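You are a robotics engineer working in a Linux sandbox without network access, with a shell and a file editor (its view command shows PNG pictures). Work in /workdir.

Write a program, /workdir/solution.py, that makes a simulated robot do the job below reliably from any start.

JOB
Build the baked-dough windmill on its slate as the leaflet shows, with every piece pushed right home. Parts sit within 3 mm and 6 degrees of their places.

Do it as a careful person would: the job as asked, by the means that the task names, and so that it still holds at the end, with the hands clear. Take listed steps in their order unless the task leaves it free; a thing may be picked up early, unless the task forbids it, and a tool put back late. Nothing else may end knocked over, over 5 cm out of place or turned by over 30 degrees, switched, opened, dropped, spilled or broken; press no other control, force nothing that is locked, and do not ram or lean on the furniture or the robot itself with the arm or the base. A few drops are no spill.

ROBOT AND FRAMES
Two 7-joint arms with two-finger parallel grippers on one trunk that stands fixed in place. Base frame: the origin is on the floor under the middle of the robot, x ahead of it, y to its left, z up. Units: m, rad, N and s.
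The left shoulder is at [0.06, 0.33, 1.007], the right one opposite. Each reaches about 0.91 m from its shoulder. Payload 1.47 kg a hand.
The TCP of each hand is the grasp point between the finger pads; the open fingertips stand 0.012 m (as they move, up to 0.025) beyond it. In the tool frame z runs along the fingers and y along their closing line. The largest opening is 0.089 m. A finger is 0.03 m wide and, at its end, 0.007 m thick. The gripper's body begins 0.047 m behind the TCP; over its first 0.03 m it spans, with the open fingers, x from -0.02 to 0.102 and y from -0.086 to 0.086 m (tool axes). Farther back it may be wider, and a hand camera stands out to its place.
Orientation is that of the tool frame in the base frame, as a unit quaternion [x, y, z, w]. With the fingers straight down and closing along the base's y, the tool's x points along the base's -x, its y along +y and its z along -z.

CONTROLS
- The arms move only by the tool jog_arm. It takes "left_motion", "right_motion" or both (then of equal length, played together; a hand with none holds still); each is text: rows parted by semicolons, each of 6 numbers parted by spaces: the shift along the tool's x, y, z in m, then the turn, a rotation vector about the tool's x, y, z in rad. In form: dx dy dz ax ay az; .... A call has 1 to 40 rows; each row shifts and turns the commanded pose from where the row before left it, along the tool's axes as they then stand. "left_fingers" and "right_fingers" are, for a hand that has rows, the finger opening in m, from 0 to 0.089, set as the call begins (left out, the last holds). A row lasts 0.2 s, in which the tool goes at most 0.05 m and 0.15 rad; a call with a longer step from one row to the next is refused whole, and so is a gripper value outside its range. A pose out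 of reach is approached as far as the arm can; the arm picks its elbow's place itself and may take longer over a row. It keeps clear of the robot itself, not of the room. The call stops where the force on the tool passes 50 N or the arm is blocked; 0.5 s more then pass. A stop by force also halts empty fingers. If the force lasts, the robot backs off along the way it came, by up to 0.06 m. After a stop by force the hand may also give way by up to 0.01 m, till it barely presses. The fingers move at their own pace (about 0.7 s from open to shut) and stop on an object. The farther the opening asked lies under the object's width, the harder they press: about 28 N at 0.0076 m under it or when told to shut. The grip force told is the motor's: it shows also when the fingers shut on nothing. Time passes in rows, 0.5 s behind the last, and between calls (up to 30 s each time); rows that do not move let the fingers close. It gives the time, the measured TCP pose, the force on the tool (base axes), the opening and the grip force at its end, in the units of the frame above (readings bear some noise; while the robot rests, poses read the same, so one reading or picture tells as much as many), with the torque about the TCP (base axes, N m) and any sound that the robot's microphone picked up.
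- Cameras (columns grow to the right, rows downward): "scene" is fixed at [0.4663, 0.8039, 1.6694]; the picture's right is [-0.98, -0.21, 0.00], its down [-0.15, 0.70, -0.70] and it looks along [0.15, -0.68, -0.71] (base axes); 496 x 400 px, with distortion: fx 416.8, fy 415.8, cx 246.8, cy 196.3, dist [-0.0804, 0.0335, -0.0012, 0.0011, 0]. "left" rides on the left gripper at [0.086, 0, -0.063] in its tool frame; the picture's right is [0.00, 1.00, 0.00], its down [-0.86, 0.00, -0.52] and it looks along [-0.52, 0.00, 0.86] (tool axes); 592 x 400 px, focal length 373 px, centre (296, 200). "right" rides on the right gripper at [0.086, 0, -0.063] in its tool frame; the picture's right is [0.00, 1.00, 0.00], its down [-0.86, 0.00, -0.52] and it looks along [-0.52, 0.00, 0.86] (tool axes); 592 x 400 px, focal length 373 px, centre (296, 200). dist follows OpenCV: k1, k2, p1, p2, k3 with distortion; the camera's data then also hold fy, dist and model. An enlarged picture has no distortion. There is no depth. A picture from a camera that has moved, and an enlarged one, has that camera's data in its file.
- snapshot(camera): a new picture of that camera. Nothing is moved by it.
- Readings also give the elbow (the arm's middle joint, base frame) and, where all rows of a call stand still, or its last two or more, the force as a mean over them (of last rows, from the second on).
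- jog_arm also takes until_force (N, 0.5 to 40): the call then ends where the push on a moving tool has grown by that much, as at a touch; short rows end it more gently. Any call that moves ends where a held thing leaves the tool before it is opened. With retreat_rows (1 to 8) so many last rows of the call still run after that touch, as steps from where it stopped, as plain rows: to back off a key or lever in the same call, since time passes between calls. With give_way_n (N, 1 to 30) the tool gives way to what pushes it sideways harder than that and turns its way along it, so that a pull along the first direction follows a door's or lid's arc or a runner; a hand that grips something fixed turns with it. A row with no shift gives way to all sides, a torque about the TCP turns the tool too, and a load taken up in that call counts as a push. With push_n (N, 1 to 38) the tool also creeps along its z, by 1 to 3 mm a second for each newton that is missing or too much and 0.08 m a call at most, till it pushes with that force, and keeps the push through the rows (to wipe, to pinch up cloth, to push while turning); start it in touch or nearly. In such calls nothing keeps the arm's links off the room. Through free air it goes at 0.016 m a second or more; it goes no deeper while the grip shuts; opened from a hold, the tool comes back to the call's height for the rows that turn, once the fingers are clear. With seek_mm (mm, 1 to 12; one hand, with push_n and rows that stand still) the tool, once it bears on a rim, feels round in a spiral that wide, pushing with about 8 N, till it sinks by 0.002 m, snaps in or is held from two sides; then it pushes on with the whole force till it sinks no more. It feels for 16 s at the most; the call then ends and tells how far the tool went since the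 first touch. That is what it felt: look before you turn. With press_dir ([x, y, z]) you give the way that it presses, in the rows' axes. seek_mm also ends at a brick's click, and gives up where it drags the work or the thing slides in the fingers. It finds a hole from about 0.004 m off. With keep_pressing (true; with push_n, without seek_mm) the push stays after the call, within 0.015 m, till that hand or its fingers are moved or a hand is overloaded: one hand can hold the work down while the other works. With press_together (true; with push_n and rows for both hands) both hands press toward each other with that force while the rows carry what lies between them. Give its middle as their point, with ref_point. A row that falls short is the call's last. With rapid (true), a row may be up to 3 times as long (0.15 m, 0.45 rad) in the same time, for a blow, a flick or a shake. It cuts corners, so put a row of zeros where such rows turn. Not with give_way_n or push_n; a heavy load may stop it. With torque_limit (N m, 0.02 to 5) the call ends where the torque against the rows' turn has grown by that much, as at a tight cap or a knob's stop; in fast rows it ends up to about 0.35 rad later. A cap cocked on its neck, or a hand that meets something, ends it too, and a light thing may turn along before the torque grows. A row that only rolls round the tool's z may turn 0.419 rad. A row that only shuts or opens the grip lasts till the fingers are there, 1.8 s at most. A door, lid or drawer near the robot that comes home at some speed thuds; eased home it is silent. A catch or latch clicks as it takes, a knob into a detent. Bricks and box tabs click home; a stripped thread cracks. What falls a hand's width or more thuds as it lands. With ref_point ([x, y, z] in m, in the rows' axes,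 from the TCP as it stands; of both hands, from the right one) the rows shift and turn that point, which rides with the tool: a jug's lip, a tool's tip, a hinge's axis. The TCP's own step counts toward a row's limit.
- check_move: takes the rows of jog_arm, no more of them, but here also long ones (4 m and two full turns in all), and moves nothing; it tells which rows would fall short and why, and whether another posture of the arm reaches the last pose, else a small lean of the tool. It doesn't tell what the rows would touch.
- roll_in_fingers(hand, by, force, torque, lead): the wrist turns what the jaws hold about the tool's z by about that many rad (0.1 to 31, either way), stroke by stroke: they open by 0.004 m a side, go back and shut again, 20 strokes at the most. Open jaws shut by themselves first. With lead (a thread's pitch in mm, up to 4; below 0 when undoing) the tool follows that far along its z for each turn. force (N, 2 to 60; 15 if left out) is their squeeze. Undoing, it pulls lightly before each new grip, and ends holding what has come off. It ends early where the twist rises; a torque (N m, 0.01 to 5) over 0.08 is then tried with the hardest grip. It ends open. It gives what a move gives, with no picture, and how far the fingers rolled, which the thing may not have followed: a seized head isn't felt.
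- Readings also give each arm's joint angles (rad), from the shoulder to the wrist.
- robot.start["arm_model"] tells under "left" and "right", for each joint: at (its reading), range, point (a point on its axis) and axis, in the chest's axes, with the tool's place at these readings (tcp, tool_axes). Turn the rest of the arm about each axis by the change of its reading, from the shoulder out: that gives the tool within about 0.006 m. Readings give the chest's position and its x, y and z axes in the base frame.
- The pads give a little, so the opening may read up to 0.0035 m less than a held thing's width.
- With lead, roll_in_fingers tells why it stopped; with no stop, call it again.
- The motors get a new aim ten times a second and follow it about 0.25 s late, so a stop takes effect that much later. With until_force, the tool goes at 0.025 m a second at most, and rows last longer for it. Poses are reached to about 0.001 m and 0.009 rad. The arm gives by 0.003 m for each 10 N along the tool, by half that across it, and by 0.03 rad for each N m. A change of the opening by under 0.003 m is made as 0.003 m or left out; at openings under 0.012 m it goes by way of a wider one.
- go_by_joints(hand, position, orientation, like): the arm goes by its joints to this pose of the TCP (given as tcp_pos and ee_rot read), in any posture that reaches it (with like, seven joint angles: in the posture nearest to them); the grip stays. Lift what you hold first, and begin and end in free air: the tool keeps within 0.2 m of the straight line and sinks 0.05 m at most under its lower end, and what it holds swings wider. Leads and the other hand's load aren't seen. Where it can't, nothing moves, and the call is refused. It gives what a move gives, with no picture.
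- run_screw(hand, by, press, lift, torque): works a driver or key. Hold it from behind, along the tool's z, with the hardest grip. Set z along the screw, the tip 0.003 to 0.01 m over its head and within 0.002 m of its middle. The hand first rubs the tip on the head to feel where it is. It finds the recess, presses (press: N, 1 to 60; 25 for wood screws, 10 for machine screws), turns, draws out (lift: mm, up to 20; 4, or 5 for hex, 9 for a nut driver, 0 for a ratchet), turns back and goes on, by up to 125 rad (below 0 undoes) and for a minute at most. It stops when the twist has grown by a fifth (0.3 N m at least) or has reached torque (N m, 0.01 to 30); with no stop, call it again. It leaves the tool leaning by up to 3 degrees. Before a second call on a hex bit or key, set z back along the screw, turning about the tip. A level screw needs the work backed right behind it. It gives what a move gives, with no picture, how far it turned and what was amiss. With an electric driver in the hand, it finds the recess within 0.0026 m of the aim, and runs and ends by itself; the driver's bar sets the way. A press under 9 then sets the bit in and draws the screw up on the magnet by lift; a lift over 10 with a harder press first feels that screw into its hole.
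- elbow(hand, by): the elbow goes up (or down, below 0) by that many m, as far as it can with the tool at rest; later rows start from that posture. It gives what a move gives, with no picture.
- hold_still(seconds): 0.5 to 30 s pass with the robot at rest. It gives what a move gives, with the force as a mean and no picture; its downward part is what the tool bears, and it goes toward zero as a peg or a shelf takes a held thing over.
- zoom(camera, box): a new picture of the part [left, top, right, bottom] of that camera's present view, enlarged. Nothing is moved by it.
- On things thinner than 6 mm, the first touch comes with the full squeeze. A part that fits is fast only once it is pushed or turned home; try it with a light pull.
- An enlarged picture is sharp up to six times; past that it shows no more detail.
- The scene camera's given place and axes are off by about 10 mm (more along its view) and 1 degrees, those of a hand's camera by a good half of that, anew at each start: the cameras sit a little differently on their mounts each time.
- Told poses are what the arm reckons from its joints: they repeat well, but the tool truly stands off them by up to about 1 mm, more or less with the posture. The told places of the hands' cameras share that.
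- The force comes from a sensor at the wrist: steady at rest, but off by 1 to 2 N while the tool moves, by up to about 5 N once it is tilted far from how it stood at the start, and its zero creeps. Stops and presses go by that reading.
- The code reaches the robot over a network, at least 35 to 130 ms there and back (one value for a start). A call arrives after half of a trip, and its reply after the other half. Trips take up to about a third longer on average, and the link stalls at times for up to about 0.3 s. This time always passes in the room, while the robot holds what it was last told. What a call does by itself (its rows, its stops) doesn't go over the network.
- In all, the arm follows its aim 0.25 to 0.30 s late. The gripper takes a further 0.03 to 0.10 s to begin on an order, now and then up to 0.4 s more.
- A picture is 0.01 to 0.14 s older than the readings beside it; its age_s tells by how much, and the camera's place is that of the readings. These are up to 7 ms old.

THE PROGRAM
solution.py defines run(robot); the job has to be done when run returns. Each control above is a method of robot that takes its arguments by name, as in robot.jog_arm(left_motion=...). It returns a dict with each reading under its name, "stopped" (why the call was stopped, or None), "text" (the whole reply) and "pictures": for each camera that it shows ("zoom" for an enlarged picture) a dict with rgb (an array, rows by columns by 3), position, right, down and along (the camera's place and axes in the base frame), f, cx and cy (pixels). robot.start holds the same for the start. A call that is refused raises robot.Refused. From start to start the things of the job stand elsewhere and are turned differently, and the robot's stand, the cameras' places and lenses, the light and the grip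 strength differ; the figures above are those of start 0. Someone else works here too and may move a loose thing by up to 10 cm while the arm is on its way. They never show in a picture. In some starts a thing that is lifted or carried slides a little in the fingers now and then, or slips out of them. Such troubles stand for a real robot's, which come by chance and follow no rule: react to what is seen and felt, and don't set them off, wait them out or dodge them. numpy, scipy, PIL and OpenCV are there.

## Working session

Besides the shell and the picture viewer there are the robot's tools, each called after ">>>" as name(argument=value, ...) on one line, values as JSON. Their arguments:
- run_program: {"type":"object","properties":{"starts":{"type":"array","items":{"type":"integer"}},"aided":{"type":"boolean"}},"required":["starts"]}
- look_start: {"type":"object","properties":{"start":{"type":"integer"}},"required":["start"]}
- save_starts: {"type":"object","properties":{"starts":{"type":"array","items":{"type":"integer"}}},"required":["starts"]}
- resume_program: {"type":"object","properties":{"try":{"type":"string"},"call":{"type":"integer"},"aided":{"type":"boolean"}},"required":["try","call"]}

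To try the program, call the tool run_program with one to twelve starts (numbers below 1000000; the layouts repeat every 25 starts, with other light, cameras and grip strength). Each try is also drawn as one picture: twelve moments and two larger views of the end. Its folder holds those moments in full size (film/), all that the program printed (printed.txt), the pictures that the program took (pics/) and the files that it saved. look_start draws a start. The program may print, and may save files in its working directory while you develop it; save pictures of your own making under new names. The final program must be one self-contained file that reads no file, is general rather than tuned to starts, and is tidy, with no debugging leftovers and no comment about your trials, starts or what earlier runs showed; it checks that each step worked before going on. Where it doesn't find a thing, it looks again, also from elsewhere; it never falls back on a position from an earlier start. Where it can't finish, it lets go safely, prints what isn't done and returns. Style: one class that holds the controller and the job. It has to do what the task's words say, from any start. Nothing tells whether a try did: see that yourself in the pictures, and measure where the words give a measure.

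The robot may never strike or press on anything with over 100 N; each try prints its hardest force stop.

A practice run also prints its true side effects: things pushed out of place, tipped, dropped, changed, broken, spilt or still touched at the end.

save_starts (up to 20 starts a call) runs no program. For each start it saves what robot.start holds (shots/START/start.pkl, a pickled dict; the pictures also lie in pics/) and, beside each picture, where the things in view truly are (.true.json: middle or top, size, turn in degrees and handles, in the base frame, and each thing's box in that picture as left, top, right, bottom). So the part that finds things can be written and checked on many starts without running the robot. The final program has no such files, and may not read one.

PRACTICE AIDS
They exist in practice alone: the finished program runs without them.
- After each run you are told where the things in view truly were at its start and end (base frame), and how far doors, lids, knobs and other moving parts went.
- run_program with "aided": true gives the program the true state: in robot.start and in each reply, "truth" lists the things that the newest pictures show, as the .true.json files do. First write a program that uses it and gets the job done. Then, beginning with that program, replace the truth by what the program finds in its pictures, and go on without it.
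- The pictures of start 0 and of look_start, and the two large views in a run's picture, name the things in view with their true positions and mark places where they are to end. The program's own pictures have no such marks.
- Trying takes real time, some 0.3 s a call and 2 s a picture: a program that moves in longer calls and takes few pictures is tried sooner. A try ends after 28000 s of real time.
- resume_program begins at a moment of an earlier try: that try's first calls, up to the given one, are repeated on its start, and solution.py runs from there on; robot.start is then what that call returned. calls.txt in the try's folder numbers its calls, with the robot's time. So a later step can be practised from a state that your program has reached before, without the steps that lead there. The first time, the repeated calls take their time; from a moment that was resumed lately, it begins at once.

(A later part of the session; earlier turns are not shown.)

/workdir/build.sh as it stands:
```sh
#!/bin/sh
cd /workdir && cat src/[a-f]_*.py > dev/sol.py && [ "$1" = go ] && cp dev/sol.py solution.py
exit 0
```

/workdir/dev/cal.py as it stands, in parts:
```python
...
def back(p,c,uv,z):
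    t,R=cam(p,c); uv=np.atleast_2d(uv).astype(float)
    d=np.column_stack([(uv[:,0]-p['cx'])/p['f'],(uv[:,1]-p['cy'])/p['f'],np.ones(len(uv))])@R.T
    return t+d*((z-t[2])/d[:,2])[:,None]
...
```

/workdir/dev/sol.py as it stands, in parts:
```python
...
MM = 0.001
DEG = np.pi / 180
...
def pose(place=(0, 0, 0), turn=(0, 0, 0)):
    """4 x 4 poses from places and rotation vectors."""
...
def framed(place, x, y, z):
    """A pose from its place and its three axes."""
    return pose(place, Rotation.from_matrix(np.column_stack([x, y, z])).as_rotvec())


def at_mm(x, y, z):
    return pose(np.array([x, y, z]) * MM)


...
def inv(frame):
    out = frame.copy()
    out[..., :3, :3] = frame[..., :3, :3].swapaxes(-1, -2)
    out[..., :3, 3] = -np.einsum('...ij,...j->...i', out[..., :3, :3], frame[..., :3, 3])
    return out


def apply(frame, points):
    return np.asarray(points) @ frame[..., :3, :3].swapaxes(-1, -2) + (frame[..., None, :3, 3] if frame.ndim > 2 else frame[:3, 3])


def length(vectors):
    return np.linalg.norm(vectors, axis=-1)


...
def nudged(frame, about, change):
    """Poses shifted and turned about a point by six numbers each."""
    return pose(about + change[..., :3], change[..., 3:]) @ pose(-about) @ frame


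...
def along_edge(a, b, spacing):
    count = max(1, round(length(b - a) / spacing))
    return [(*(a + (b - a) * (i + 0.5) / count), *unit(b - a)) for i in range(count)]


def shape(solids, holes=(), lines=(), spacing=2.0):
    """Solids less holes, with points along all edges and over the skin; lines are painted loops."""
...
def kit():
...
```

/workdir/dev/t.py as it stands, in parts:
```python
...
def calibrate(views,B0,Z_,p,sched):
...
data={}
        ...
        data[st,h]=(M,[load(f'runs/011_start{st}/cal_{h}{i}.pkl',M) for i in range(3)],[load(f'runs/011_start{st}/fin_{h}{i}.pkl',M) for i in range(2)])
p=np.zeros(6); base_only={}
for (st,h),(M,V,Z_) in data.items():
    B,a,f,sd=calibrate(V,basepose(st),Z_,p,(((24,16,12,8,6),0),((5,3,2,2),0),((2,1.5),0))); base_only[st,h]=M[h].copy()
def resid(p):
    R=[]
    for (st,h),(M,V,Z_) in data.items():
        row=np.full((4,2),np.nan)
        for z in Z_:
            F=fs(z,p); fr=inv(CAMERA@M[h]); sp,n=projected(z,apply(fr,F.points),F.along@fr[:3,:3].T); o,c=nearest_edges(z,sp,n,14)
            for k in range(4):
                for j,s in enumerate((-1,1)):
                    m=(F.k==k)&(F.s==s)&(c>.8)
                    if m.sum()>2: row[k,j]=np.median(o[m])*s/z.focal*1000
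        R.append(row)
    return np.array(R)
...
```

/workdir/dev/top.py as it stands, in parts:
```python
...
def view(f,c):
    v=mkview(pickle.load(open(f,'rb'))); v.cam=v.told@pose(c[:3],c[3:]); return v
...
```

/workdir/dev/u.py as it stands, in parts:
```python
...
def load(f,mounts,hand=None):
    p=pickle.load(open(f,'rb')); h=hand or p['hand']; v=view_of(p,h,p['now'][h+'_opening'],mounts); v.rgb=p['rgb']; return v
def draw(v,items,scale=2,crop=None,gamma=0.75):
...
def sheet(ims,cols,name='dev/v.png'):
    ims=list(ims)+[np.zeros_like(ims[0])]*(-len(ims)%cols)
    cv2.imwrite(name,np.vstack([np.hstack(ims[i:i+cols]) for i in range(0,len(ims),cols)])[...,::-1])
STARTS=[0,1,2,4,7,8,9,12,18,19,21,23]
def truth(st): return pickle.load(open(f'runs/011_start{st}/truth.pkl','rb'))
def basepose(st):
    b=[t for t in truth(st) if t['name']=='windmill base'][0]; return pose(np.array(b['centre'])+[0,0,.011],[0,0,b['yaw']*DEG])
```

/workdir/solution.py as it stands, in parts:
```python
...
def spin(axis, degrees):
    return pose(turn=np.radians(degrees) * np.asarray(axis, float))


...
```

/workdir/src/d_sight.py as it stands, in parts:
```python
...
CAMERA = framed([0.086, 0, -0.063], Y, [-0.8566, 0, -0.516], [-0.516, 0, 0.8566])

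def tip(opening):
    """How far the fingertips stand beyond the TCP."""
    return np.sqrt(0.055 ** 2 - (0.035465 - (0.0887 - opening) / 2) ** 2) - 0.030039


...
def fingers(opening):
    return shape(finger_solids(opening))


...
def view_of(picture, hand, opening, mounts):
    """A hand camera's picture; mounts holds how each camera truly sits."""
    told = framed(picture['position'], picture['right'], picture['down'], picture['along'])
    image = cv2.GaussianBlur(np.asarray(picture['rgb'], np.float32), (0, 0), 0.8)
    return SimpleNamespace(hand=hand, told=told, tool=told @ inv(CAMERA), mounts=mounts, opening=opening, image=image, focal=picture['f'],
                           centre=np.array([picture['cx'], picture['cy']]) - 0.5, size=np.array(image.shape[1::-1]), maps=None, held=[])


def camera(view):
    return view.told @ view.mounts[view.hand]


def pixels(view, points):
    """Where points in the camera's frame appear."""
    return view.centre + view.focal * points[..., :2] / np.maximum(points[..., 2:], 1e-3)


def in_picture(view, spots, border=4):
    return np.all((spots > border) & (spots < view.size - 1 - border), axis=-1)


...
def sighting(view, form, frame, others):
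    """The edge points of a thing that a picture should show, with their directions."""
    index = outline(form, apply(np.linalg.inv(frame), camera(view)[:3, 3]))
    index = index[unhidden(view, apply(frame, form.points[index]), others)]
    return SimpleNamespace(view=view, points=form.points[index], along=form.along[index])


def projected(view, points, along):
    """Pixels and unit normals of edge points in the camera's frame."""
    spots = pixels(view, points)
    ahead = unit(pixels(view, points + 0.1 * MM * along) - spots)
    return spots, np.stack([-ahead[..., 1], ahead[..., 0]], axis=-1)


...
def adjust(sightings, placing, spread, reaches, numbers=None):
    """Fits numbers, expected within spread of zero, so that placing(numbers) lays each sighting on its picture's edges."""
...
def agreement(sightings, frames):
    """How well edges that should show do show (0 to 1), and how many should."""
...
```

```bash
cd /workdir; python - <<'E'
s=open('src/d_sight.py').read()
s=s.replace('''def tip(opening):''','''FINGER_EDGES = np.array([[(-14.6, 0, -5), (-14.6, 0, -25)], [(-11, -0.25, -1.2), (11, -0.25, -1.2)],
                         [(15, 2.6, -0.8), (15, 6, -0.8)], [(15.6, 7.2, -4), (15.6, 7.2, -12)]]) * MM


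def tip(opening):''')
s=s.replace('''def projected(view''','''def finger_sighting(view):
    ends = FINGER_EDGES + [0, view.opening / 2, tip(view.opening)]
    rows = np.array([sample for side in (-1, 1) for a, b in ends * [1, side, 1] for sample in along_edge(a, b, 0.5 * MM)])
    rows = rows[in_picture(view, pixels(view, apply(inv(camera(view)) @ view.tool, rows[:, :3])), 10)]
    return SimpleNamespace(view=view, points=rows[:, :3], along=rows[:, 3:])


def projected(view''')
open('src/d_sight.py','w').write(s)
t=open('dev/t.py').read()
t=t[:t.index("def resid")].replace("p=np.zeros(6)","p=np.array([.4,-.25,.5,.7,0,0])")+'''
BB={}
for (st,h),(M,V,Z_) in data.items():
    B,a,f,sd=calibrate(V,basepose(st),Z_,p,(((6,4,3),0),((8,6,4,3),1),((2,1.5),1))); BB[st,h]=B
pickle.dump({st:data[st,'left'][0] for st in STARTS},open('dev/mounts.pkl','wb')); pickle.dump(BB,open('dev/bases.pkl','wb'))
'''
open('dev/calib.py','w').write(t)
E
./build.sh; python dev/calib.py
python - <<'E'
import pickle
for st in (0,18):
  for t in pickle.load(open(f'/workdir/runs/011_start{st}/truth.pkl','rb')): print(st,{k:v for k,v in t.items() if k not in('box','handles','boxes')})
E
```

```text
0 {'name': 'windmill base', 'centre': [0.76, -0.08, 0.763], 'size': [0.25, 0.19, 0.022], 'yaw': -90.0, 'tilt': 0, 'foot_top_z': [0.752, 0.774]}
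0 {'name': 'door wall', 'centre': [0.572, 0.265, 0.787], 'size': [0.08, 0.008, 0.061], 'yaw': -90.0, 'tilt': 0, 'foot_top_z': [0.757, 0.818]}
0 {'name': 'two-window wall', 'centre': [0.624, 0.265, 0.787], 'size': [0.08, 0.008, 0.061], 'yaw': -90.0, 'tilt': 0, 'foot_top_z': [0.757, 0.818]}
0 {'name': 'one-window wall', 'centre': [0.676, 0.265, 0.787], 'size': [0.063, 0.008, 0.061], 'yaw': -90.0, 'tilt': 0, 'foot_top_z': [0.757, 0.818]}
0 {'name': 'picket fence', 'centre': [0.624, 0.155, 0.778], 'size': [0.062, 0.008, 0.043], 'yaw': -90.0, 'tilt': 0, 'foot_top_z': [0.757, 0.8]}
0 {'name': 'little flour sack', 'centre': [0.582, 0.057, 0.773], 'size': [0.03, 0.03, 0.043], 'yaw': -37.0, 'tilt': 0, 'foot_top_z': [0.752, 0.795]}
0 {'name': 'one-window wall', 'centre': [0.728, 0.265, 0.787], 'size': [0.063, 0.008, 0.061], 'yaw': -90.0, 'tilt': 0, 'foot_top_z': [0.757, 0.818]}
0 {'name': 'picket fence', 'centre': [0.676, 0.155, 0.778], 'size': [0.062, 0.008, 0.043], 'yaw': -90.0, 'tilt': 0, 'foot_top_z': [0.757, 0.8]}
0 {'name': 'little flour sack', 'centre': [0.633, -0.028, 0.773], 'size': [0.03, 0.03, 0.043], 'yaw': 170.0, 'tilt': 0, 'foot_top_z': [0.752, 0.795]}
0 {'name': 'doorstep', 'centre': [0.521, 0.366, 0.75], 'size': [0.036, 0.02, 0.023], 'yaw': -7.0, 'tilt': 90, 'foot_top_z': [0.74, 0.759]}
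0 {'name': 'wheat sheaf', 'centre': [0.728, 0.128, 0.792], 'size': [0.04, 0.04, 0.073], 'yaw': -90.0, 'tilt': 0, 'foot_top_z': [0.756, 0.829]}
0 {'name': 'gallery deck', 'centre': [0.7, -0.3, 0.765], 'size': [0.12, 0.12, 0.027], 'yaw': -90.0, 'tilt': 0, 'foot_top_z': [0.752, 0.779]}
0 {'name': 'large tower storey', 'centre': [0.72, -0.435, 0.772], 'size': [0.072, 0.072, 0.041], 'yaw': -90.0, 'tilt': 0, 'foot_top_z': [0.752, 0.793]}
0 {'name': 'medium tower storey', 'centre': [0.605, -0.445, 0.772], 'size': [0.064, 0.064, 0.041], 'yaw': -90.0, 'tilt': 0, 'foot_top_z': [0.752, 0.793]}
0 {'name': 'small tower storey', 'centre': [0.575, -0.352, 0.772], 'size': [0.056, 0.056, 0.041], 'yaw': -90.0, 'tilt': 0, 'foot_top_z': [0.752, 0.793]}
0 {'name': 'dark windmill roof', 'centre': [0.575, -0.239, 0.776], 'size': [0.056, 0.108, 0.048], 'yaw': 0.0, 'tilt': 0, 'foot_top_z': [0.752, 0.8]}
18 {'name': 'windmill base', 'centre': [0.71, 0.07, 0.763], 'size': [0.25, 0.19, 0.022], 'yaw': -90.0, 'tilt': 0, 'foot_top_z': [0.752, 0.774]}
18 {'name': 'door wall', 'centre': [0.522, 0.415, 0.787], 'size': [0.08, 0.008, 0.061], 'yaw': -90.0, 'tilt': 0, 'foot_top_z': [0.757, 0.818]}
18 {'name': 'two-window wall', 'centre': [0.574, 0.415, 0.787], 'size': [0.08, 0.008, 0.061], 'yaw': -90.0, 'tilt': 0, 'foot_top_z': [0.757, 0.818]}
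18 {'name': 'one-window wall', 'centre': [0.626, 0.415, 0.787], 'size': [0.063, 0.008, 0.061], 'yaw': -90.0, 'tilt': 0, 'foot_top_z': [0.757, 0.818]}
18 {'name': 'picket fence', 'centre': [0.574, 0.305, 0.778], 'size': [0.062, 0.008, 0.043], 'yaw': -90.0, 'tilt': 0, 'foot_top_z': [0.757, 0.8]}
18 {'name': 'little flour sack', 'centre': [0.515, 0.092, 0.773], 'size': [0.03, 0.03, 0.043], 'yaw': -124.0, 'tilt': 0, 'foot_top_z': [0.752, 0.795]}
18 {'name': 'one-window wall', 'centre': [0.678, 0.415, 0.787], 'size': [0.063, 0.008, 0.061], 'yaw': -90.0, 'tilt': 0, 'foot_top_z': [0.757, 0.818]}
18 {'name': 'picket fence', 'centre': [0.626, 0.305, 0.778], 'size': [0.062, 0.008, 0.043], 'yaw': -90.0, 'tilt': 0, 'foot_top_z': [0.757, 0.8]}
18 {'name': 'little flour sack', 'centre': [0.575, 0.174, 0.773], 'size': [0.03, 0.03, 0.043], 'yaw': 137.0, 'tilt': 0, 'foot_top_z': [0.752, 0.795]}
18 {'name': 'doorstep', 'centre': [0.52, 0.528, 0.751], 'size': [0.036, 0.02, 0.023], 'yaw': 177.0, 'tilt': 180, 'foot_top_z': [0.74, 0.763]}
18 {'name': 'wheat sheaf', 'centre': [0.678, 0.278, 0.792], 'size': [0.04, 0.04, 0.073], 'yaw': -90.0, 'tilt': 0, 'foot_top_z': [0.756, 0.829]}
18 {'name': 'gallery deck', 'centre': [0.65, -0.15, 0.765], 'size': [0.12, 0.12, 0.027], 'yaw': -90.0, 'tilt': 0, 'foot_top_z': [0.752, 0.779]}
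18 {'name': 'large tower storey', 'centre': [0.644, -0.283, 0.772], 'size': [0.072, 0.072, 0.041], 'yaw': 102.0, 'tilt': 0, 'foot_top_z': [0.752, 0.793]}
18 {'name': 'medium tower storey', 'centre': [0.487, -0.307, 0.772], 'size': [0.064, 0.064, 0.041], 'yaw': 63.0, 'tilt': 0, 'foot_top_z': [0.752, 0.793]}
18 {'name': 'small tower storey', 'centre': [0.494, -0.184, 0.772], 'size': [0.056, 0.056, 0.041], 'yaw': 1.0, 'tilt': 0, 'foot_top_z': [0.752, 0.793]}
18 {'name': 'dark windmill roof', 'centre': [0.525, -0.089, 0.776], 'size': [0.056, 0.108, 0.048], 'yaw': 0.0, 'tilt': 0, 'foot_top_z': [0.752, 0.8]}
```

```bash
cd /workdir; cat > dev/t2.py <<'E'
from u import *
MO=pickle.load(open('dev/mounts.pkl','rb'))
st=int(sys.argv[1]); M=MO[st]
sheet([draw(load(f'runs/011_start{st}/sur_{h}{i}.pkl',M),[],1) for h in M for i in range(3)],3)
E
python dev/t2.py 18
```

```text
(no output)
```

View /workdir/dev/v.png

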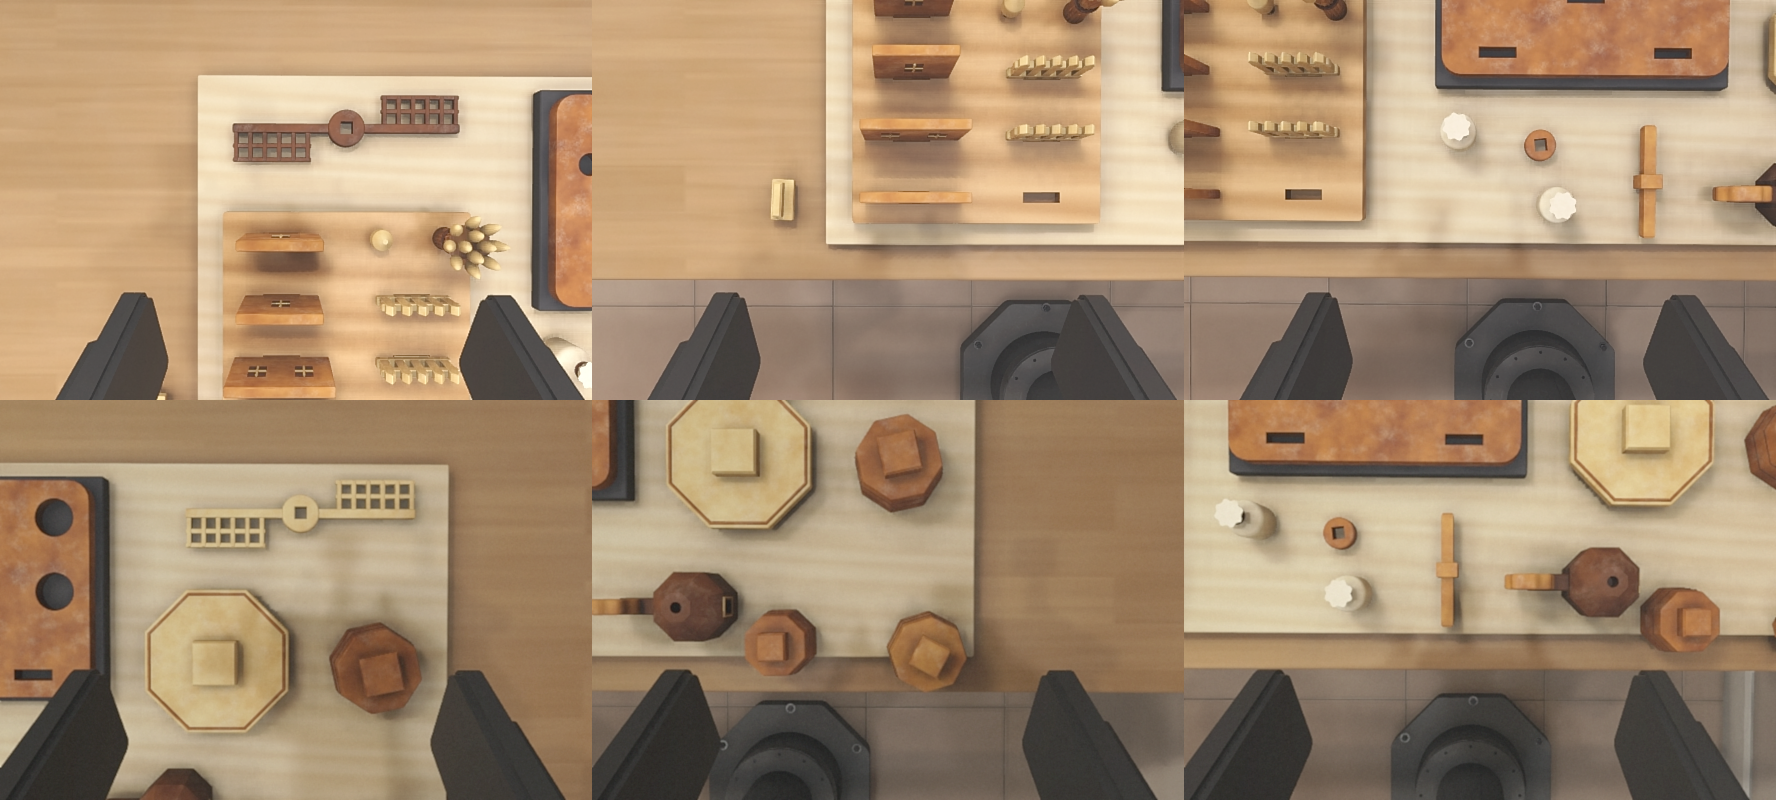

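```bash
cd /workdir; cat >> src/d_sight.py <<'E'


def refine(views, form, frame, spread, reaches, others=()):
    """The pose near a given one at which a shape fits the pictures best, how well it fits, and the number of its edge points in view."""
    about = apply(frame, form.middle)
    backs = [inv(camera(view)) for view in views]
    seen = [sighting(view, form, frame, [*view.screens, *others]) for view in views]
    numbers, _ = adjust(seen, lambda change: [back @ nudged(frame, about, change) for back in backs], np.asarray(spread), reaches)
    frame = nudged(frame, about, numbers)
    return frame, *agreement(seen, [back @ frame for back in backs])
E
python - <<'E'
s=open('/workdir/src/d_sight.py').read()
s=s.replace('''    return SimpleNamespace(hand=hand, told=told, tool=told @ inv(CAMERA), mounts=mounts, opening=opening, image=image, focal=picture['f'],
                           centre=np.array([picture['cx'], picture['cy']]) - 0.5, size=np.array(image.shape[1::-1]), maps=None, held=[])''','''    tool = told @ inv(CAMERA)
    return SimpleNamespace(hand=hand, told=told, tool=tool, mounts=mounts, opening=opening, image=image, focal=picture['f'],
                           centre=np.array([picture['cx'], picture['cy']]) - 0.5, size=np.array(image.shape[1::-1]), maps=None,
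                           screens=[(fingers(round(opening, 3)), tool, 2.5 * MM)])''')
open('/workdir/src/d_sight.py','w').write(s)
E
./build.sh; cat >> dev/u.py <<'E'
import os
MO=pickle.load(open('dev/mounts.pkl','rb')); BB=pickle.load(open('dev/bases.pkl','rb'))
def views_of(st,cal=True):
    M=MO[st]; return [load(f'runs/011_start{st}/{n}_{h}{i}.pkl',M) for n in (('sur','cal') if cal else ('sur',)) for h in M for i in range(3)]
NAMES={'little flour sack':'flour sack','large tower storey':'large storey','medium tower storey':'medium storey','small tower storey':'small storey','dark windmill roof':'roof','windmill base':'base','square axle':'axle','hub ring':'hub cap','dark sail cross-arm':'dark sail','slotted drying block':'rack'}
E
cat > dev/t2.py <<'E'
from u import *
K=kit(); st=1; V=views_of(st); ims=[]
items=[]
for t in truth(st):
    n=NAMES.get(t['name'],t['name']); f=K[n].form
    if t['tilt']>5 or n=='base': continue
    items.append((n,pose(t['centre'],[0,0,t['yaw']*DEG])@pose(-f.middle)))
B=basepose(st)
items+=[('rack',pose([B[0,3]-.11,B[1,3]+.29,.766],[0,0,-90*DEG])),('dark sail',pose([B[0,3]+.065,B[1,3]+.295,.752],[0,0,-90*DEG])),('light sail',pose([B[0,3]+.065,B[1,3]-.285,.752],[0,0,-90*DEG]))]
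for n,P in items:
    f=K[n].form; t=time.time()
    oth=[(K[m].form,Q,0) for m,Q in items if Q is not P and length((Q-P)[:3,3])<.15]
    R,a,c=refine(V,f,P,[3*MM,3*MM,1*MM,.005,.005,.05],(5,3,2,1.5),oth)
    print(n,((R-P)[:3,3]*1000).round(1),R[2,3].round(4),round(a,2),c,round(time.time()-t,2))
    v=max(V,key=lambda v:len(sighting(v,f,R,v.screens+oth).points)); ims.append(draw(v,[(f,R,v.screens+oth)],4 if f.radius<.06 else 2 if f.radius<.12 else 1,(380,300)))
sheet(ims,5)
E
python dev/t2.py
```

```text
door wall [-0.5  0.7 -0.8] 0.7647 0.72 232 0.02
two-window wall [-0.7  0.9 -2.4] 0.7631 0.71 462 0.03
one-window wall [-0.5  1.3 -2.1] 0.7634 0.64 353 0.03
picket fence [ 0.5  0.8 -1.3] 0.7642 0.46 900 0.04
flour sack [ 1.2  0.6 -0.6] 0.7509 0.38 924 0.05
one-window wall [ 0.2  1.7 -1. ] 0.7645 0.54 200 0.04
picket fence [ 0.7  0.6 -0.5] 0.765 0.44 1222 0.06
flour sack [2.1 0.1 0.5] 0.752 0.46 877 0.04
doorstep [-0.9  1.  -0.5] 0.76 0.56 165 0.02
wheat sheaf [0.  1.2 0.2] 0.7557 0.54 407 0.05
gallery deck [ 1.4 -0.5 -0.9] 0.7596 0.59 2858 0.08
large storey [ 1.8 -0.2 -2.1] 0.7494 0.66 602 0.03
medium storey [ 0.9 -0.  -0.5] 0.751 0.59 299 0.03
small storey [ 1.4  0.1 -0.6] 0.7509 0.68 492 0.03
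roof [ 2.1  0.3 -1. ] 0.751 0.68 1188 0.05
rack [ 0.4  0.5 -0.4] 0.7656 0.32 1196 0.07
dark sail [-1.7 -2.6  1.7] 0.7537 0.55 1852 0.12
light sail [ 1.6 -1.9  0.6] 0.7526 0.51 1899 0.13
```

View /workdir/dev/v.png

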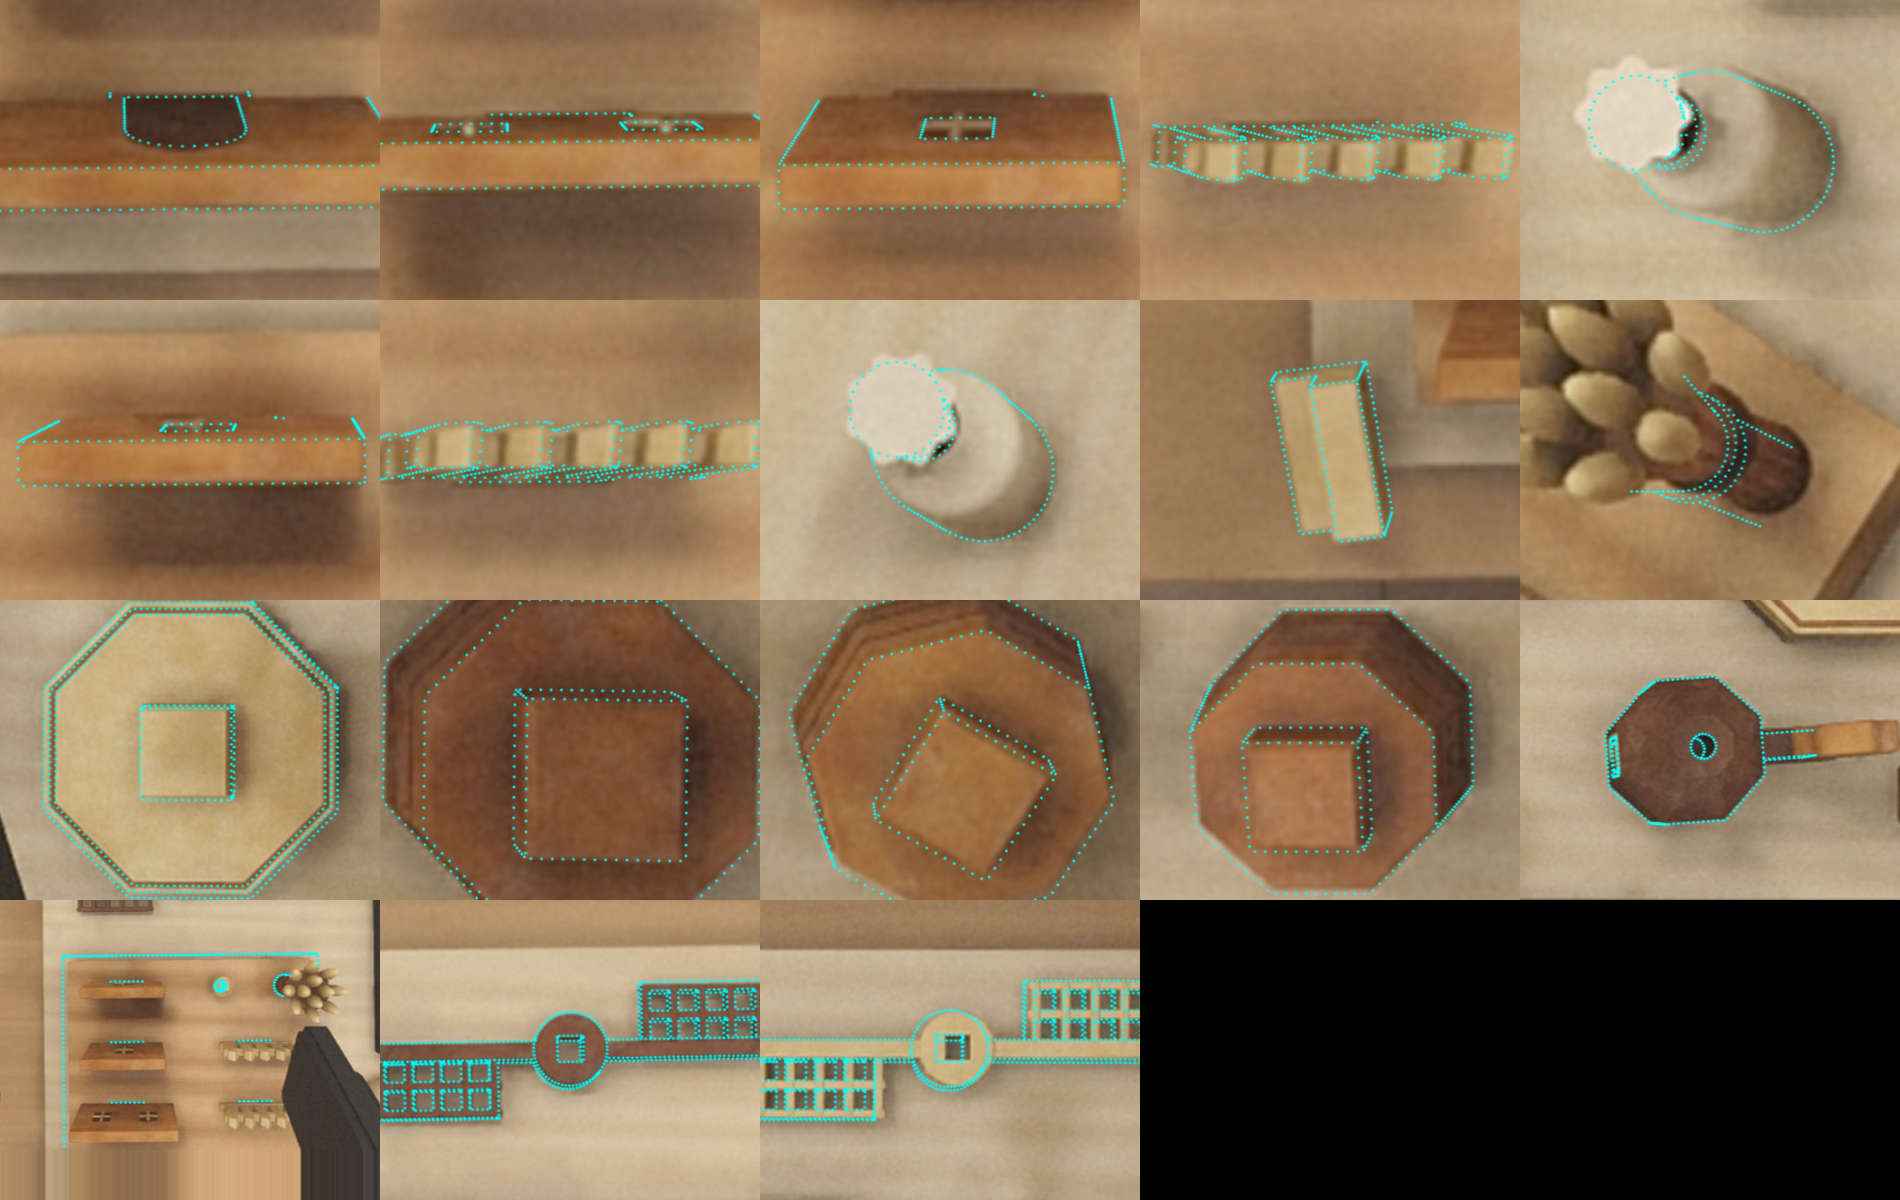

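```bash
cd /workdir; cat dev/e3.py; ls runs/012_start1 runs/012_start26 runs/014_start1 | tr '\n' ' '; cat dev/show.py
```

```text
def viewpose(c,h,target,d,dist):
    d=unit(np.array(d,float)); best=None; q0=np.array(c.now[h+'_joint angles'])
    for roll in range(0,360,15):
        x=unit(np.cross(d,Z)); T=pose(np.array(target)-d*dist,np.column_stack([x,np.cross(d,x),d]))@spin(Z,roll)@inv(CAM)
        q,room=posture(c.arms[h],T[None])
        if at_ease(c.arms[h],q,T[None])[0] and room[0]>0.02 and (T[2,3]-0.25*T[2,2])>0.97:
            k=np.abs(q[0]-q0).sum()
            if best is None or k<best[0]: best=(k,T)
    return best[1]
def gpose(xy,low,w,az): return outward([xy[0],xy[1],low+tip(w)],az,0)
def pick(c,h,G,w,lift=0.1):
    c.go(h,shifted(G,[0,0,0.1]),fingers=min(0.089,w+0.014),rest=0); c.jog(h,[shifted(G,[0,0,0.02])],rest=0); c.jog(h,[G],_step=0.01)
    c.jog(h,[],fingers=0.0,log='grip'); c.jog(h,[shifted(G,[0,0,0.015])],_step=0.008,rest=0); c.jog(h,[shifted(G,[0,0,lift])],rest=0)
def put(c,h,P,w,name,high=0.08):
    c.go(h,shifted(P,[0,0,high]),rest=0); c.jog(h,[shifted(P,[0,0,0.018])],rest=2)
    c.jog(h,[shifted(P,[0,0,-0.012])],log='insert '+name+str(P[:3,3].round(4)),_step=0.003,until_force=8); c.truth(name)
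    c.jog(h,[],fingers=min(0.089,w+0.012)); c.jog(h,[shifted(P,[0,0,high])],rest=0); c.truth(name,'windmill base')
def run(robot):
    c=Ctl(robot); L=robot.start['left_tcp_pos']
    mode='L' if abs(L[0]-0.4103)+abs(L[1]-0.2155)<0.001 else 'R' if abs(L[0]-0.434)+abs(L[1]-0.3101)<0.001 else 'A'
    park={'left':outward([0.36,0.50,1.08],25,20),'right':outward([0.36,-0.50,1.08],-25,20)}
    c.reset('left',park['left']); c.reset('right',park['right']); B=np.array([0.61,0.02,0.774])
    S=np.array([0.47,0.0,1.04])
    if mode!='A':
        h,v,sg=('left','right',1) if mode=='L' else ('right','left',-1)
        az=np.degrees(np.arctan2(B[1]+0.33*sg,B[0]-0.06))
        for i,roll in enumerate((-75,0,75)): c.go(v,camat(B,az,0,0.31,roll)); c.pic(v,f'cal_{v}{i}')
        c.go(v,camat(B,az,-20,0.25,0)); c.pic(v,f'cal_{v}3')
        c.go(v,park[v])
        if mode=='L': items=[('door',(0.422,0.365),0.806,0.008,-90,0.09),('two',(0.474,0.365),0.806,0.008,-90,0.09),('one',(0.526,0.365),0.806,0.008,-90,0.09),('fence',(0.474,0.255),0.790,0.008,-90,0.07),('sack',(0.479,0.139),0.765,0.03,0,0.07),('step',(0.39,0.434),0.767,0.036,97,0.05),('sheaf',(0.578,0.228),0.81,0.04,-90,0.1),('finial',(0.578,0.284),0.778,0.018,-90,0.06)]
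        else: items=[('deck',(0.55,-0.2),0.771,0.035,0,0.1),('large',(0.542,-0.336),0.785,0.032,-1,0.07),('medium',(0.425,-0.345),0.785,0.027,-30,0.07),('small',(0.425,-0.252),0.785,0.022,0,0.07),('roof',(0.441,-0.129),0.76,0.056,93,0.1),('axle',(0.41,-0.023),0.755,0.017,10,0.08),('lsail',(0.675,-0.265),0.754,0.03,90,0.15)]
        V=viewpose(c,v,S,[0,sg,0],0.27); c.go(v,V)
        for n,xy,low,w,az,sz in items:
            G=gpose(xy,low,w,az); pick(c,h,G,w)
            for i,(a,t) in enumerate(((-90*sg,0),(0,0),(-90*sg,55))):
                T=outward([0,0,0],a,t); T[:3,3]=S-T[:3,2]*0.03
                if c.go(h,T): c.pic(v,f'{n}_{i}',S+T[:3,2]*0.008,sz)
                if i==0: c.pic(h,f'{n}_own')
            c.go(h,shifted(G,[0,0,0.1]),rest=0); c.jog(h,[shifted(G,[0,0,0.018])],rest=2); c.jog(h,[shifted(G,[0,0,-0.002])],_step=0.004,until_force=4)
            c.jog(h,[],fingers=min(0.089,w+0.012)); c.jog(h,[shifted(G,[0,0,0.1])],rest=0)
        return
    W=lambda X_,Y_:(0.61+Y_/1000,0.02-X_/1000)
    for n,xy,low,w,az,to,dz,az2 in [('two-window wall',(0.474,0.365),0.802,0.008,-90,W(0,61),0.008,-90),('door wall',(0.422,0.365),0.802,0.008,-90,W(0,-11),0.008,-90),
        ('one-window wall',(0.526,0.365),0.802,0.008,-90,W(36,25),0.008,0),('one-window wall',(0.578,0.365),0.802,0.008,-90,W(-36,25),0.008,0),
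        ('little flour sack',(0.479,0.139),0.765,0.03,-90,W(90,58),0.012,-90),('wheat sheaf',(0.578,0.228),0.81,0.04,-90,W(-90,30),0.008,-90),('picket fence',(0.474,0.255),0.785,0.008,-90,W(-72,-70),0.008,-90)]:
        pick(c,'left',gpose(xy,low,w,az),w); put(c,'left',gpose(to,low+dz,w,az2),w,n)
    c.go('left',park['left'])
    for n,xy,low,w,az,dz,az2 in [('gallery deck',(0.55,-0.2),0.771,0.035,0,0.065,0),('large tower storey',(0.542,-0.336),0.768,0.068,-1,0.083,0),('medium tower storey',(0.425,-0.345),0.768,0.06,-30,0.115,0),('small tower storey',(0.425,-0.252),0.768,0.052,0,0.147,0),('dark windmill roof',(0.441,-0.129),0.76,0.056,93,0.179,0)]:
        pick(c,'right',gpose(xy,low,w,az),w,lift=dz+0.05); put(c,'right',gpose(W(0,25),low+dz,w,az2),w,n,high=0.05)
    c.go('right',park['right'])
    for i,d in enumerate(([1,0,-0.1],[0.5,-1,-0.3],[0.1,0,-1])):
        try: V=viewpose(c,'left',[0.635,0.02,0.93],d,0.25)
        except Exception: continue
        c.go('left',shifted(V,[0,0,0.03])); c.jog('left',[V]); c.pic('left',f'tower{i}'); c.pic('left',f'towerz{i}',[0.625,0.02,0.95],0.08)
runs/012_start1: cal_right0.pkl cal_right1.pkl cal_right2.pkl cal_right3.pkl calls.txt door_0.pkl door_1.pkl door_2.pkl door_own.pkl fence_0.pkl fence_1.pkl fence_2.pkl fence_own.pkl film film.png finial_0.pkl finial_1.pkl finial_2.pkl finial_own.pkl one_0.pkl one_1.pkl one_2.pkl one_own.pkl pics printed.txt sack_0.pkl sack_1.pkl sack_2.pkl sack_own.pkl sheaf_0.pkl sheaf_1.pkl sheaf_2.pkl sheaf_own.pkl solution.py step_0.pkl step_1.pkl step_2.pkl step_own.pkl two_0.pkl two_1.pkl two_2.pkl two_own.pkl  runs/012_start26: axle_0.pkl axle_1.pkl axle_2.pkl axle_own.pkl cal_left0.pkl cal_left1.pkl cal_left2.pkl cal_left3.pkl calls.txt deck_0.pkl deck_1.pkl deck_2.pkl deck_own.pkl film film.png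 large_0.pkl large_1.pkl large_2.pkl large_own.pkl lsail_0.pkl lsail_1.pkl lsail_2.pkl lsail_own.pkl medium_0.pkl medium_1.pkl medium_2.pkl medium_own.pkl pics printed.txt roof_0.pkl roof_1.pkl roof_2.pkl roof_own.pkl small_0.pkl small_1.pkl small_2.pkl small_own.pkl solution.py  runs/014_start1: calls.txt cap_0.pkl cap_1.pkl cap_2.pkl cap_own.pkl cap_pre.pkl dsail_0.pkl dsail_1.pkl dsail_2.pkl dsail_own.pkl dsail_pre.pkl film film.png pics printed.txt roof_0.pkl roof_1.pkl roof_2.pkl roof_own.pkl roof_pre.pkl solution.py import sys,pickle; sys.path.insert(0,'src'); sys.path.insert(0,'dev')
from basefit import *
from cal import grid
def load(name,i):
    st,h=(1,'left') if name in 'door two one fence sack step sheaf finial'.split() else (26,'right')
    run,c=f'012_start{st}',np.load(f'dev/c12_{st}.npy')
    if name[0]=='_': name=name[1:]; run='014_start1'; h='right' if name=='roof' else 'left'; c=np.load('dev/cal1_%s.npy'%('left' if h=='right' else 'right'))
    p=pickle.load(open(f'runs/{run}/{name}_{i}.pkl','rb')); v=mkview(p)
    v.cam=v.told@pose(c[:3],c[3:]); n=p['now']; v.tool=pose(n[h+'_tcp_pos'],Rotation.from_quat(n[h+'_ee_rot']).as_matrix()); v.o=n[h+'_opening']
    return v
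def rectify(v,ex,c,half,res):
    n=int(2*half[0]/res),int(2*half[1]/res); j,i=np.meshgrid(np.arange(n[0]),np.arange(n[1]))
    P=np.array(c)+(j-n[0]/2)[...,None]*res*np.array(ex)+(i-n[1]/2)[...,None]*res*Z
    uv=project(v,v.cam,apply(v.tool,P.reshape(-1,3))).reshape(n[1],n[0],2).astype(np.float32)
    im=cv2.remap(v.rgb,uv[...,0],uv[...,1],cv2.INTER_CUBIC); im=(255*(im/255.)**0.7).astype(np.uint8)
    return grid(im,res)
if __name__=='__main__':
    rows=[]
    for a in sys.argv[1:]:
        name,cz,hw,hh=a.split(','); cz,hw,hh=float(cz)*MM,float(hw)*MM,float(hh)*MM; res=max(hw*2/480,hh*2/420)
        r=[]
        for i,ex in ((0,Y),(1,X)):
            v=load(name,i); im=rectify(v,ex,[0,0,cz],(res*240,res*210),res)[:419,:479]; cv2.putText(im,f'{name} {i} cz={cz*1000:.0f}',(5,410),0,.5,(255,255,0),1); r.append(im)
        try: im=load(name,2).rgb; im=(255*(im/255.)**0.7).astype(np.uint8); r.append(cv2.resize(im,(620,419)))
        except Exception: r.append(np.zeros((419,620,3),np.uint8))
        rows.append(np.hstack(r))
    cv2.imwrite('dev/v.png',np.vstack(rows)[...,::-1])
```

```bash
cd /workdir; cat dev/e5.py | head -5; grep -n "items\|for n," runs/014_start1/solution.py | tail; cat > dev/close.py <<'E'
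from u import *
K=kit()
def outward(p,az,tilt=0):
    az,tilt=np.radians([az,tilt]); o=np.array([np.cos(az),np.sin(az),0]); z=-Z*np.cos(tilt)+o*np.sin(tilt); x=o*np.cos(tilt)+Z*np.sin(tilt)
    return framed(p,x,np.cross(z,x),z)
def mount(f): c=np.load(f); return pose(c[:3],c[3:])
# name: kind, run, holder, height of fingertips over part origin, turn of part vs tool x, width
T={'door':('door wall','012_start1','left',40.5,0,8),'two':('two-window wall','012_start1','left',40.5,0,8),'one':('one-window wall','012_start1','left',40.5,0,8),'fence':('picket fence','012_start1','left',24.5,0,7.5),
'sack':('flour sack','012_start1','left',13,0,30),'step':('doorstep','012_start1','left',6,90,36),'sheaf':('wheat sheaf','012_start1','left',54.5,0,39.5),'finial':('finial','012_start1','left',22.5,0,17),
'deck':('gallery deck','012_start26','right',10,0,36),'large':('large storey','012_start26','right',33,0,30),'medium':('medium storey','012_start26','right',33,0,25),'small':('small storey','012_start26','right',33,0,22),
'roof':('roof','014_start1','right',8,90,56),'axle':('axle','012_start26','right',0,0,18),'dsail':('dark sail','014_start1','left',2,0,32),'cap':('hub cap','014_start1','left',2,0,26)}
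def fit(name,ks=(0,1,2)):
    kind,run,h,low,yaw,w=T[name]; f=K[kind].form; o='left' if h=='right' else 'right'
    M={'left':np.eye(4),'right':np.eye(4)}; M[o]=mount(f'dev/c12_{run.split("start")[1]}.npy') if run[2]=='2' else MO[1][o]
    out=[]
    for k in ks:
        if not os.path.exists(f'runs/{run}/{name}_{k}.pkl'): continue
        p=pickle.load(open(f'runs/{run}/{name}_{k}.pkl','rb')); v=load(f'runs/{run}/{name}_{k}.pkl',M); n=p['now']; op=n[h+'_opening']
        tool=pose(n[h+'_tcp_pos'],Rotation.from_quat(n[h+'_ee_rot']).as_rotvec()); v.screens=[(fingers(round(op,3)),tool,.5*MM)]
        sq=np.diag([1,min(1,op/(w*MM)+SQ/w) if w>10 else 1,1,1]); best=None
        for fl in (0,180):
            inh=inv(outward([0,0,low*MM+tip(w*MM)],0))@spin(Z,yaw+fl)
            if name=='axle': inh=inv(outward([0,0,-6*MM+tip(w*MM)],0))@spin(Z,fl)@spin(Y,90)@at_mm(0,0,-6)
            P=tool@sq@inh; x=None
            for reaches in ((30,20,14,10,8),(8,6,4,3,2)):
                about=apply(P,f.middle); S=[sighting(v,f,P,v.screens)]; back=inv(camera(v))
                x,_=adjust(S,lambda c:[back@nudged(P,about,c)],np.array([1*MM]*3+[.02]*3),reaches); P=nudged(P,about,x)
            a=agreement(S,[back@P])[0]
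            if best is None or a>best[0]: best=(a,P)
        out.append((v,f,best[1])); print(name,k,'op',op,'a',round(best[0],2),'px/mm',round(v.focal/length(camera(v)[:3,3]-about)/1000,1),(apply(inv(tool),about)*1000).round(1))
    return out
SQ=0
if __name__=='__main__':
    sheet([draw(v,[(f,P,v.screens)],1)[:400,:592] if v.rgb.shape[:2]==(400,592) else cv2.resize(draw(v,[(f,P,v.screens)],1),(592,400),interpolation=cv2.INTER_AREA) for n in sys.argv[1:] for v,f,P in fit(n)],3)
E
python dev/close.py large deck roof
```

```text
def gpose(xy,low,w,az): return outward([xy[0],xy[1],low+tip(w)],az,0)
def viewpose(c,h,target,d,dist):
    d=unit(np.array(d,float)); best=None; q0=np.array(c.now[h+'_joint angles'])
    for roll in range(0,360,15):
        x=unit(np.cross(d,Z)); T=pose(np.array(target)-d*dist,np.column_stack([x,np.cross(d,x),d]))@spin(Z,roll)@inv(CAM)
296:        p['now']={k:v for k,v in s.now.items() if k not in('pictures','arm_model')}; p['hand']=h
330:    for h,v,sg,items in (('left','right',1,[('cap',(0.4125,0.167),0.754,0.026,30,0.05),('dsail',(0.6725,0.3095),0.754,0.032,-90,0.1)]),('right','left',-1,[('roof',(0.4445,-0.128),0.76,0.056,93,0.16)])):
332:        for n,xy,low,w,az,sz in items:
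large 0 op 0.0268 a 0.61 px/mm 5.5 [-6.2 -1.2 38.6]
large 1 op 0.0268 a 0.7 px/mm 5.5 [ 0.5  8.5 39.5]
large 2 op 0.0268 a 0.45 px/mm 5.5 [-4.4 -1.5 32.5]
deck 0 op 0.0332 a 0.61 px/mm 3.8 [-11.6  -0.5  31. ]
deck 1 op 0.0332 a 0.6 px/mm 3.7 [-1.6 14.4 31.1]
deck 2 op 0.0332 a 0.71 px/mm 3.8 [-3.  -1.5 26.8]
roof 0 op 0.0536 a 0.73 px/mm 2.7 [22.3 -0.1  3.9]
roof 1 op 0.0536 a 0.7 px/mm 2.4 [24.6  0.9  4.3]
roof 2 op 0.0536 a 0.68 px/mm 2.4 [26.2 -0.   5.5]
```

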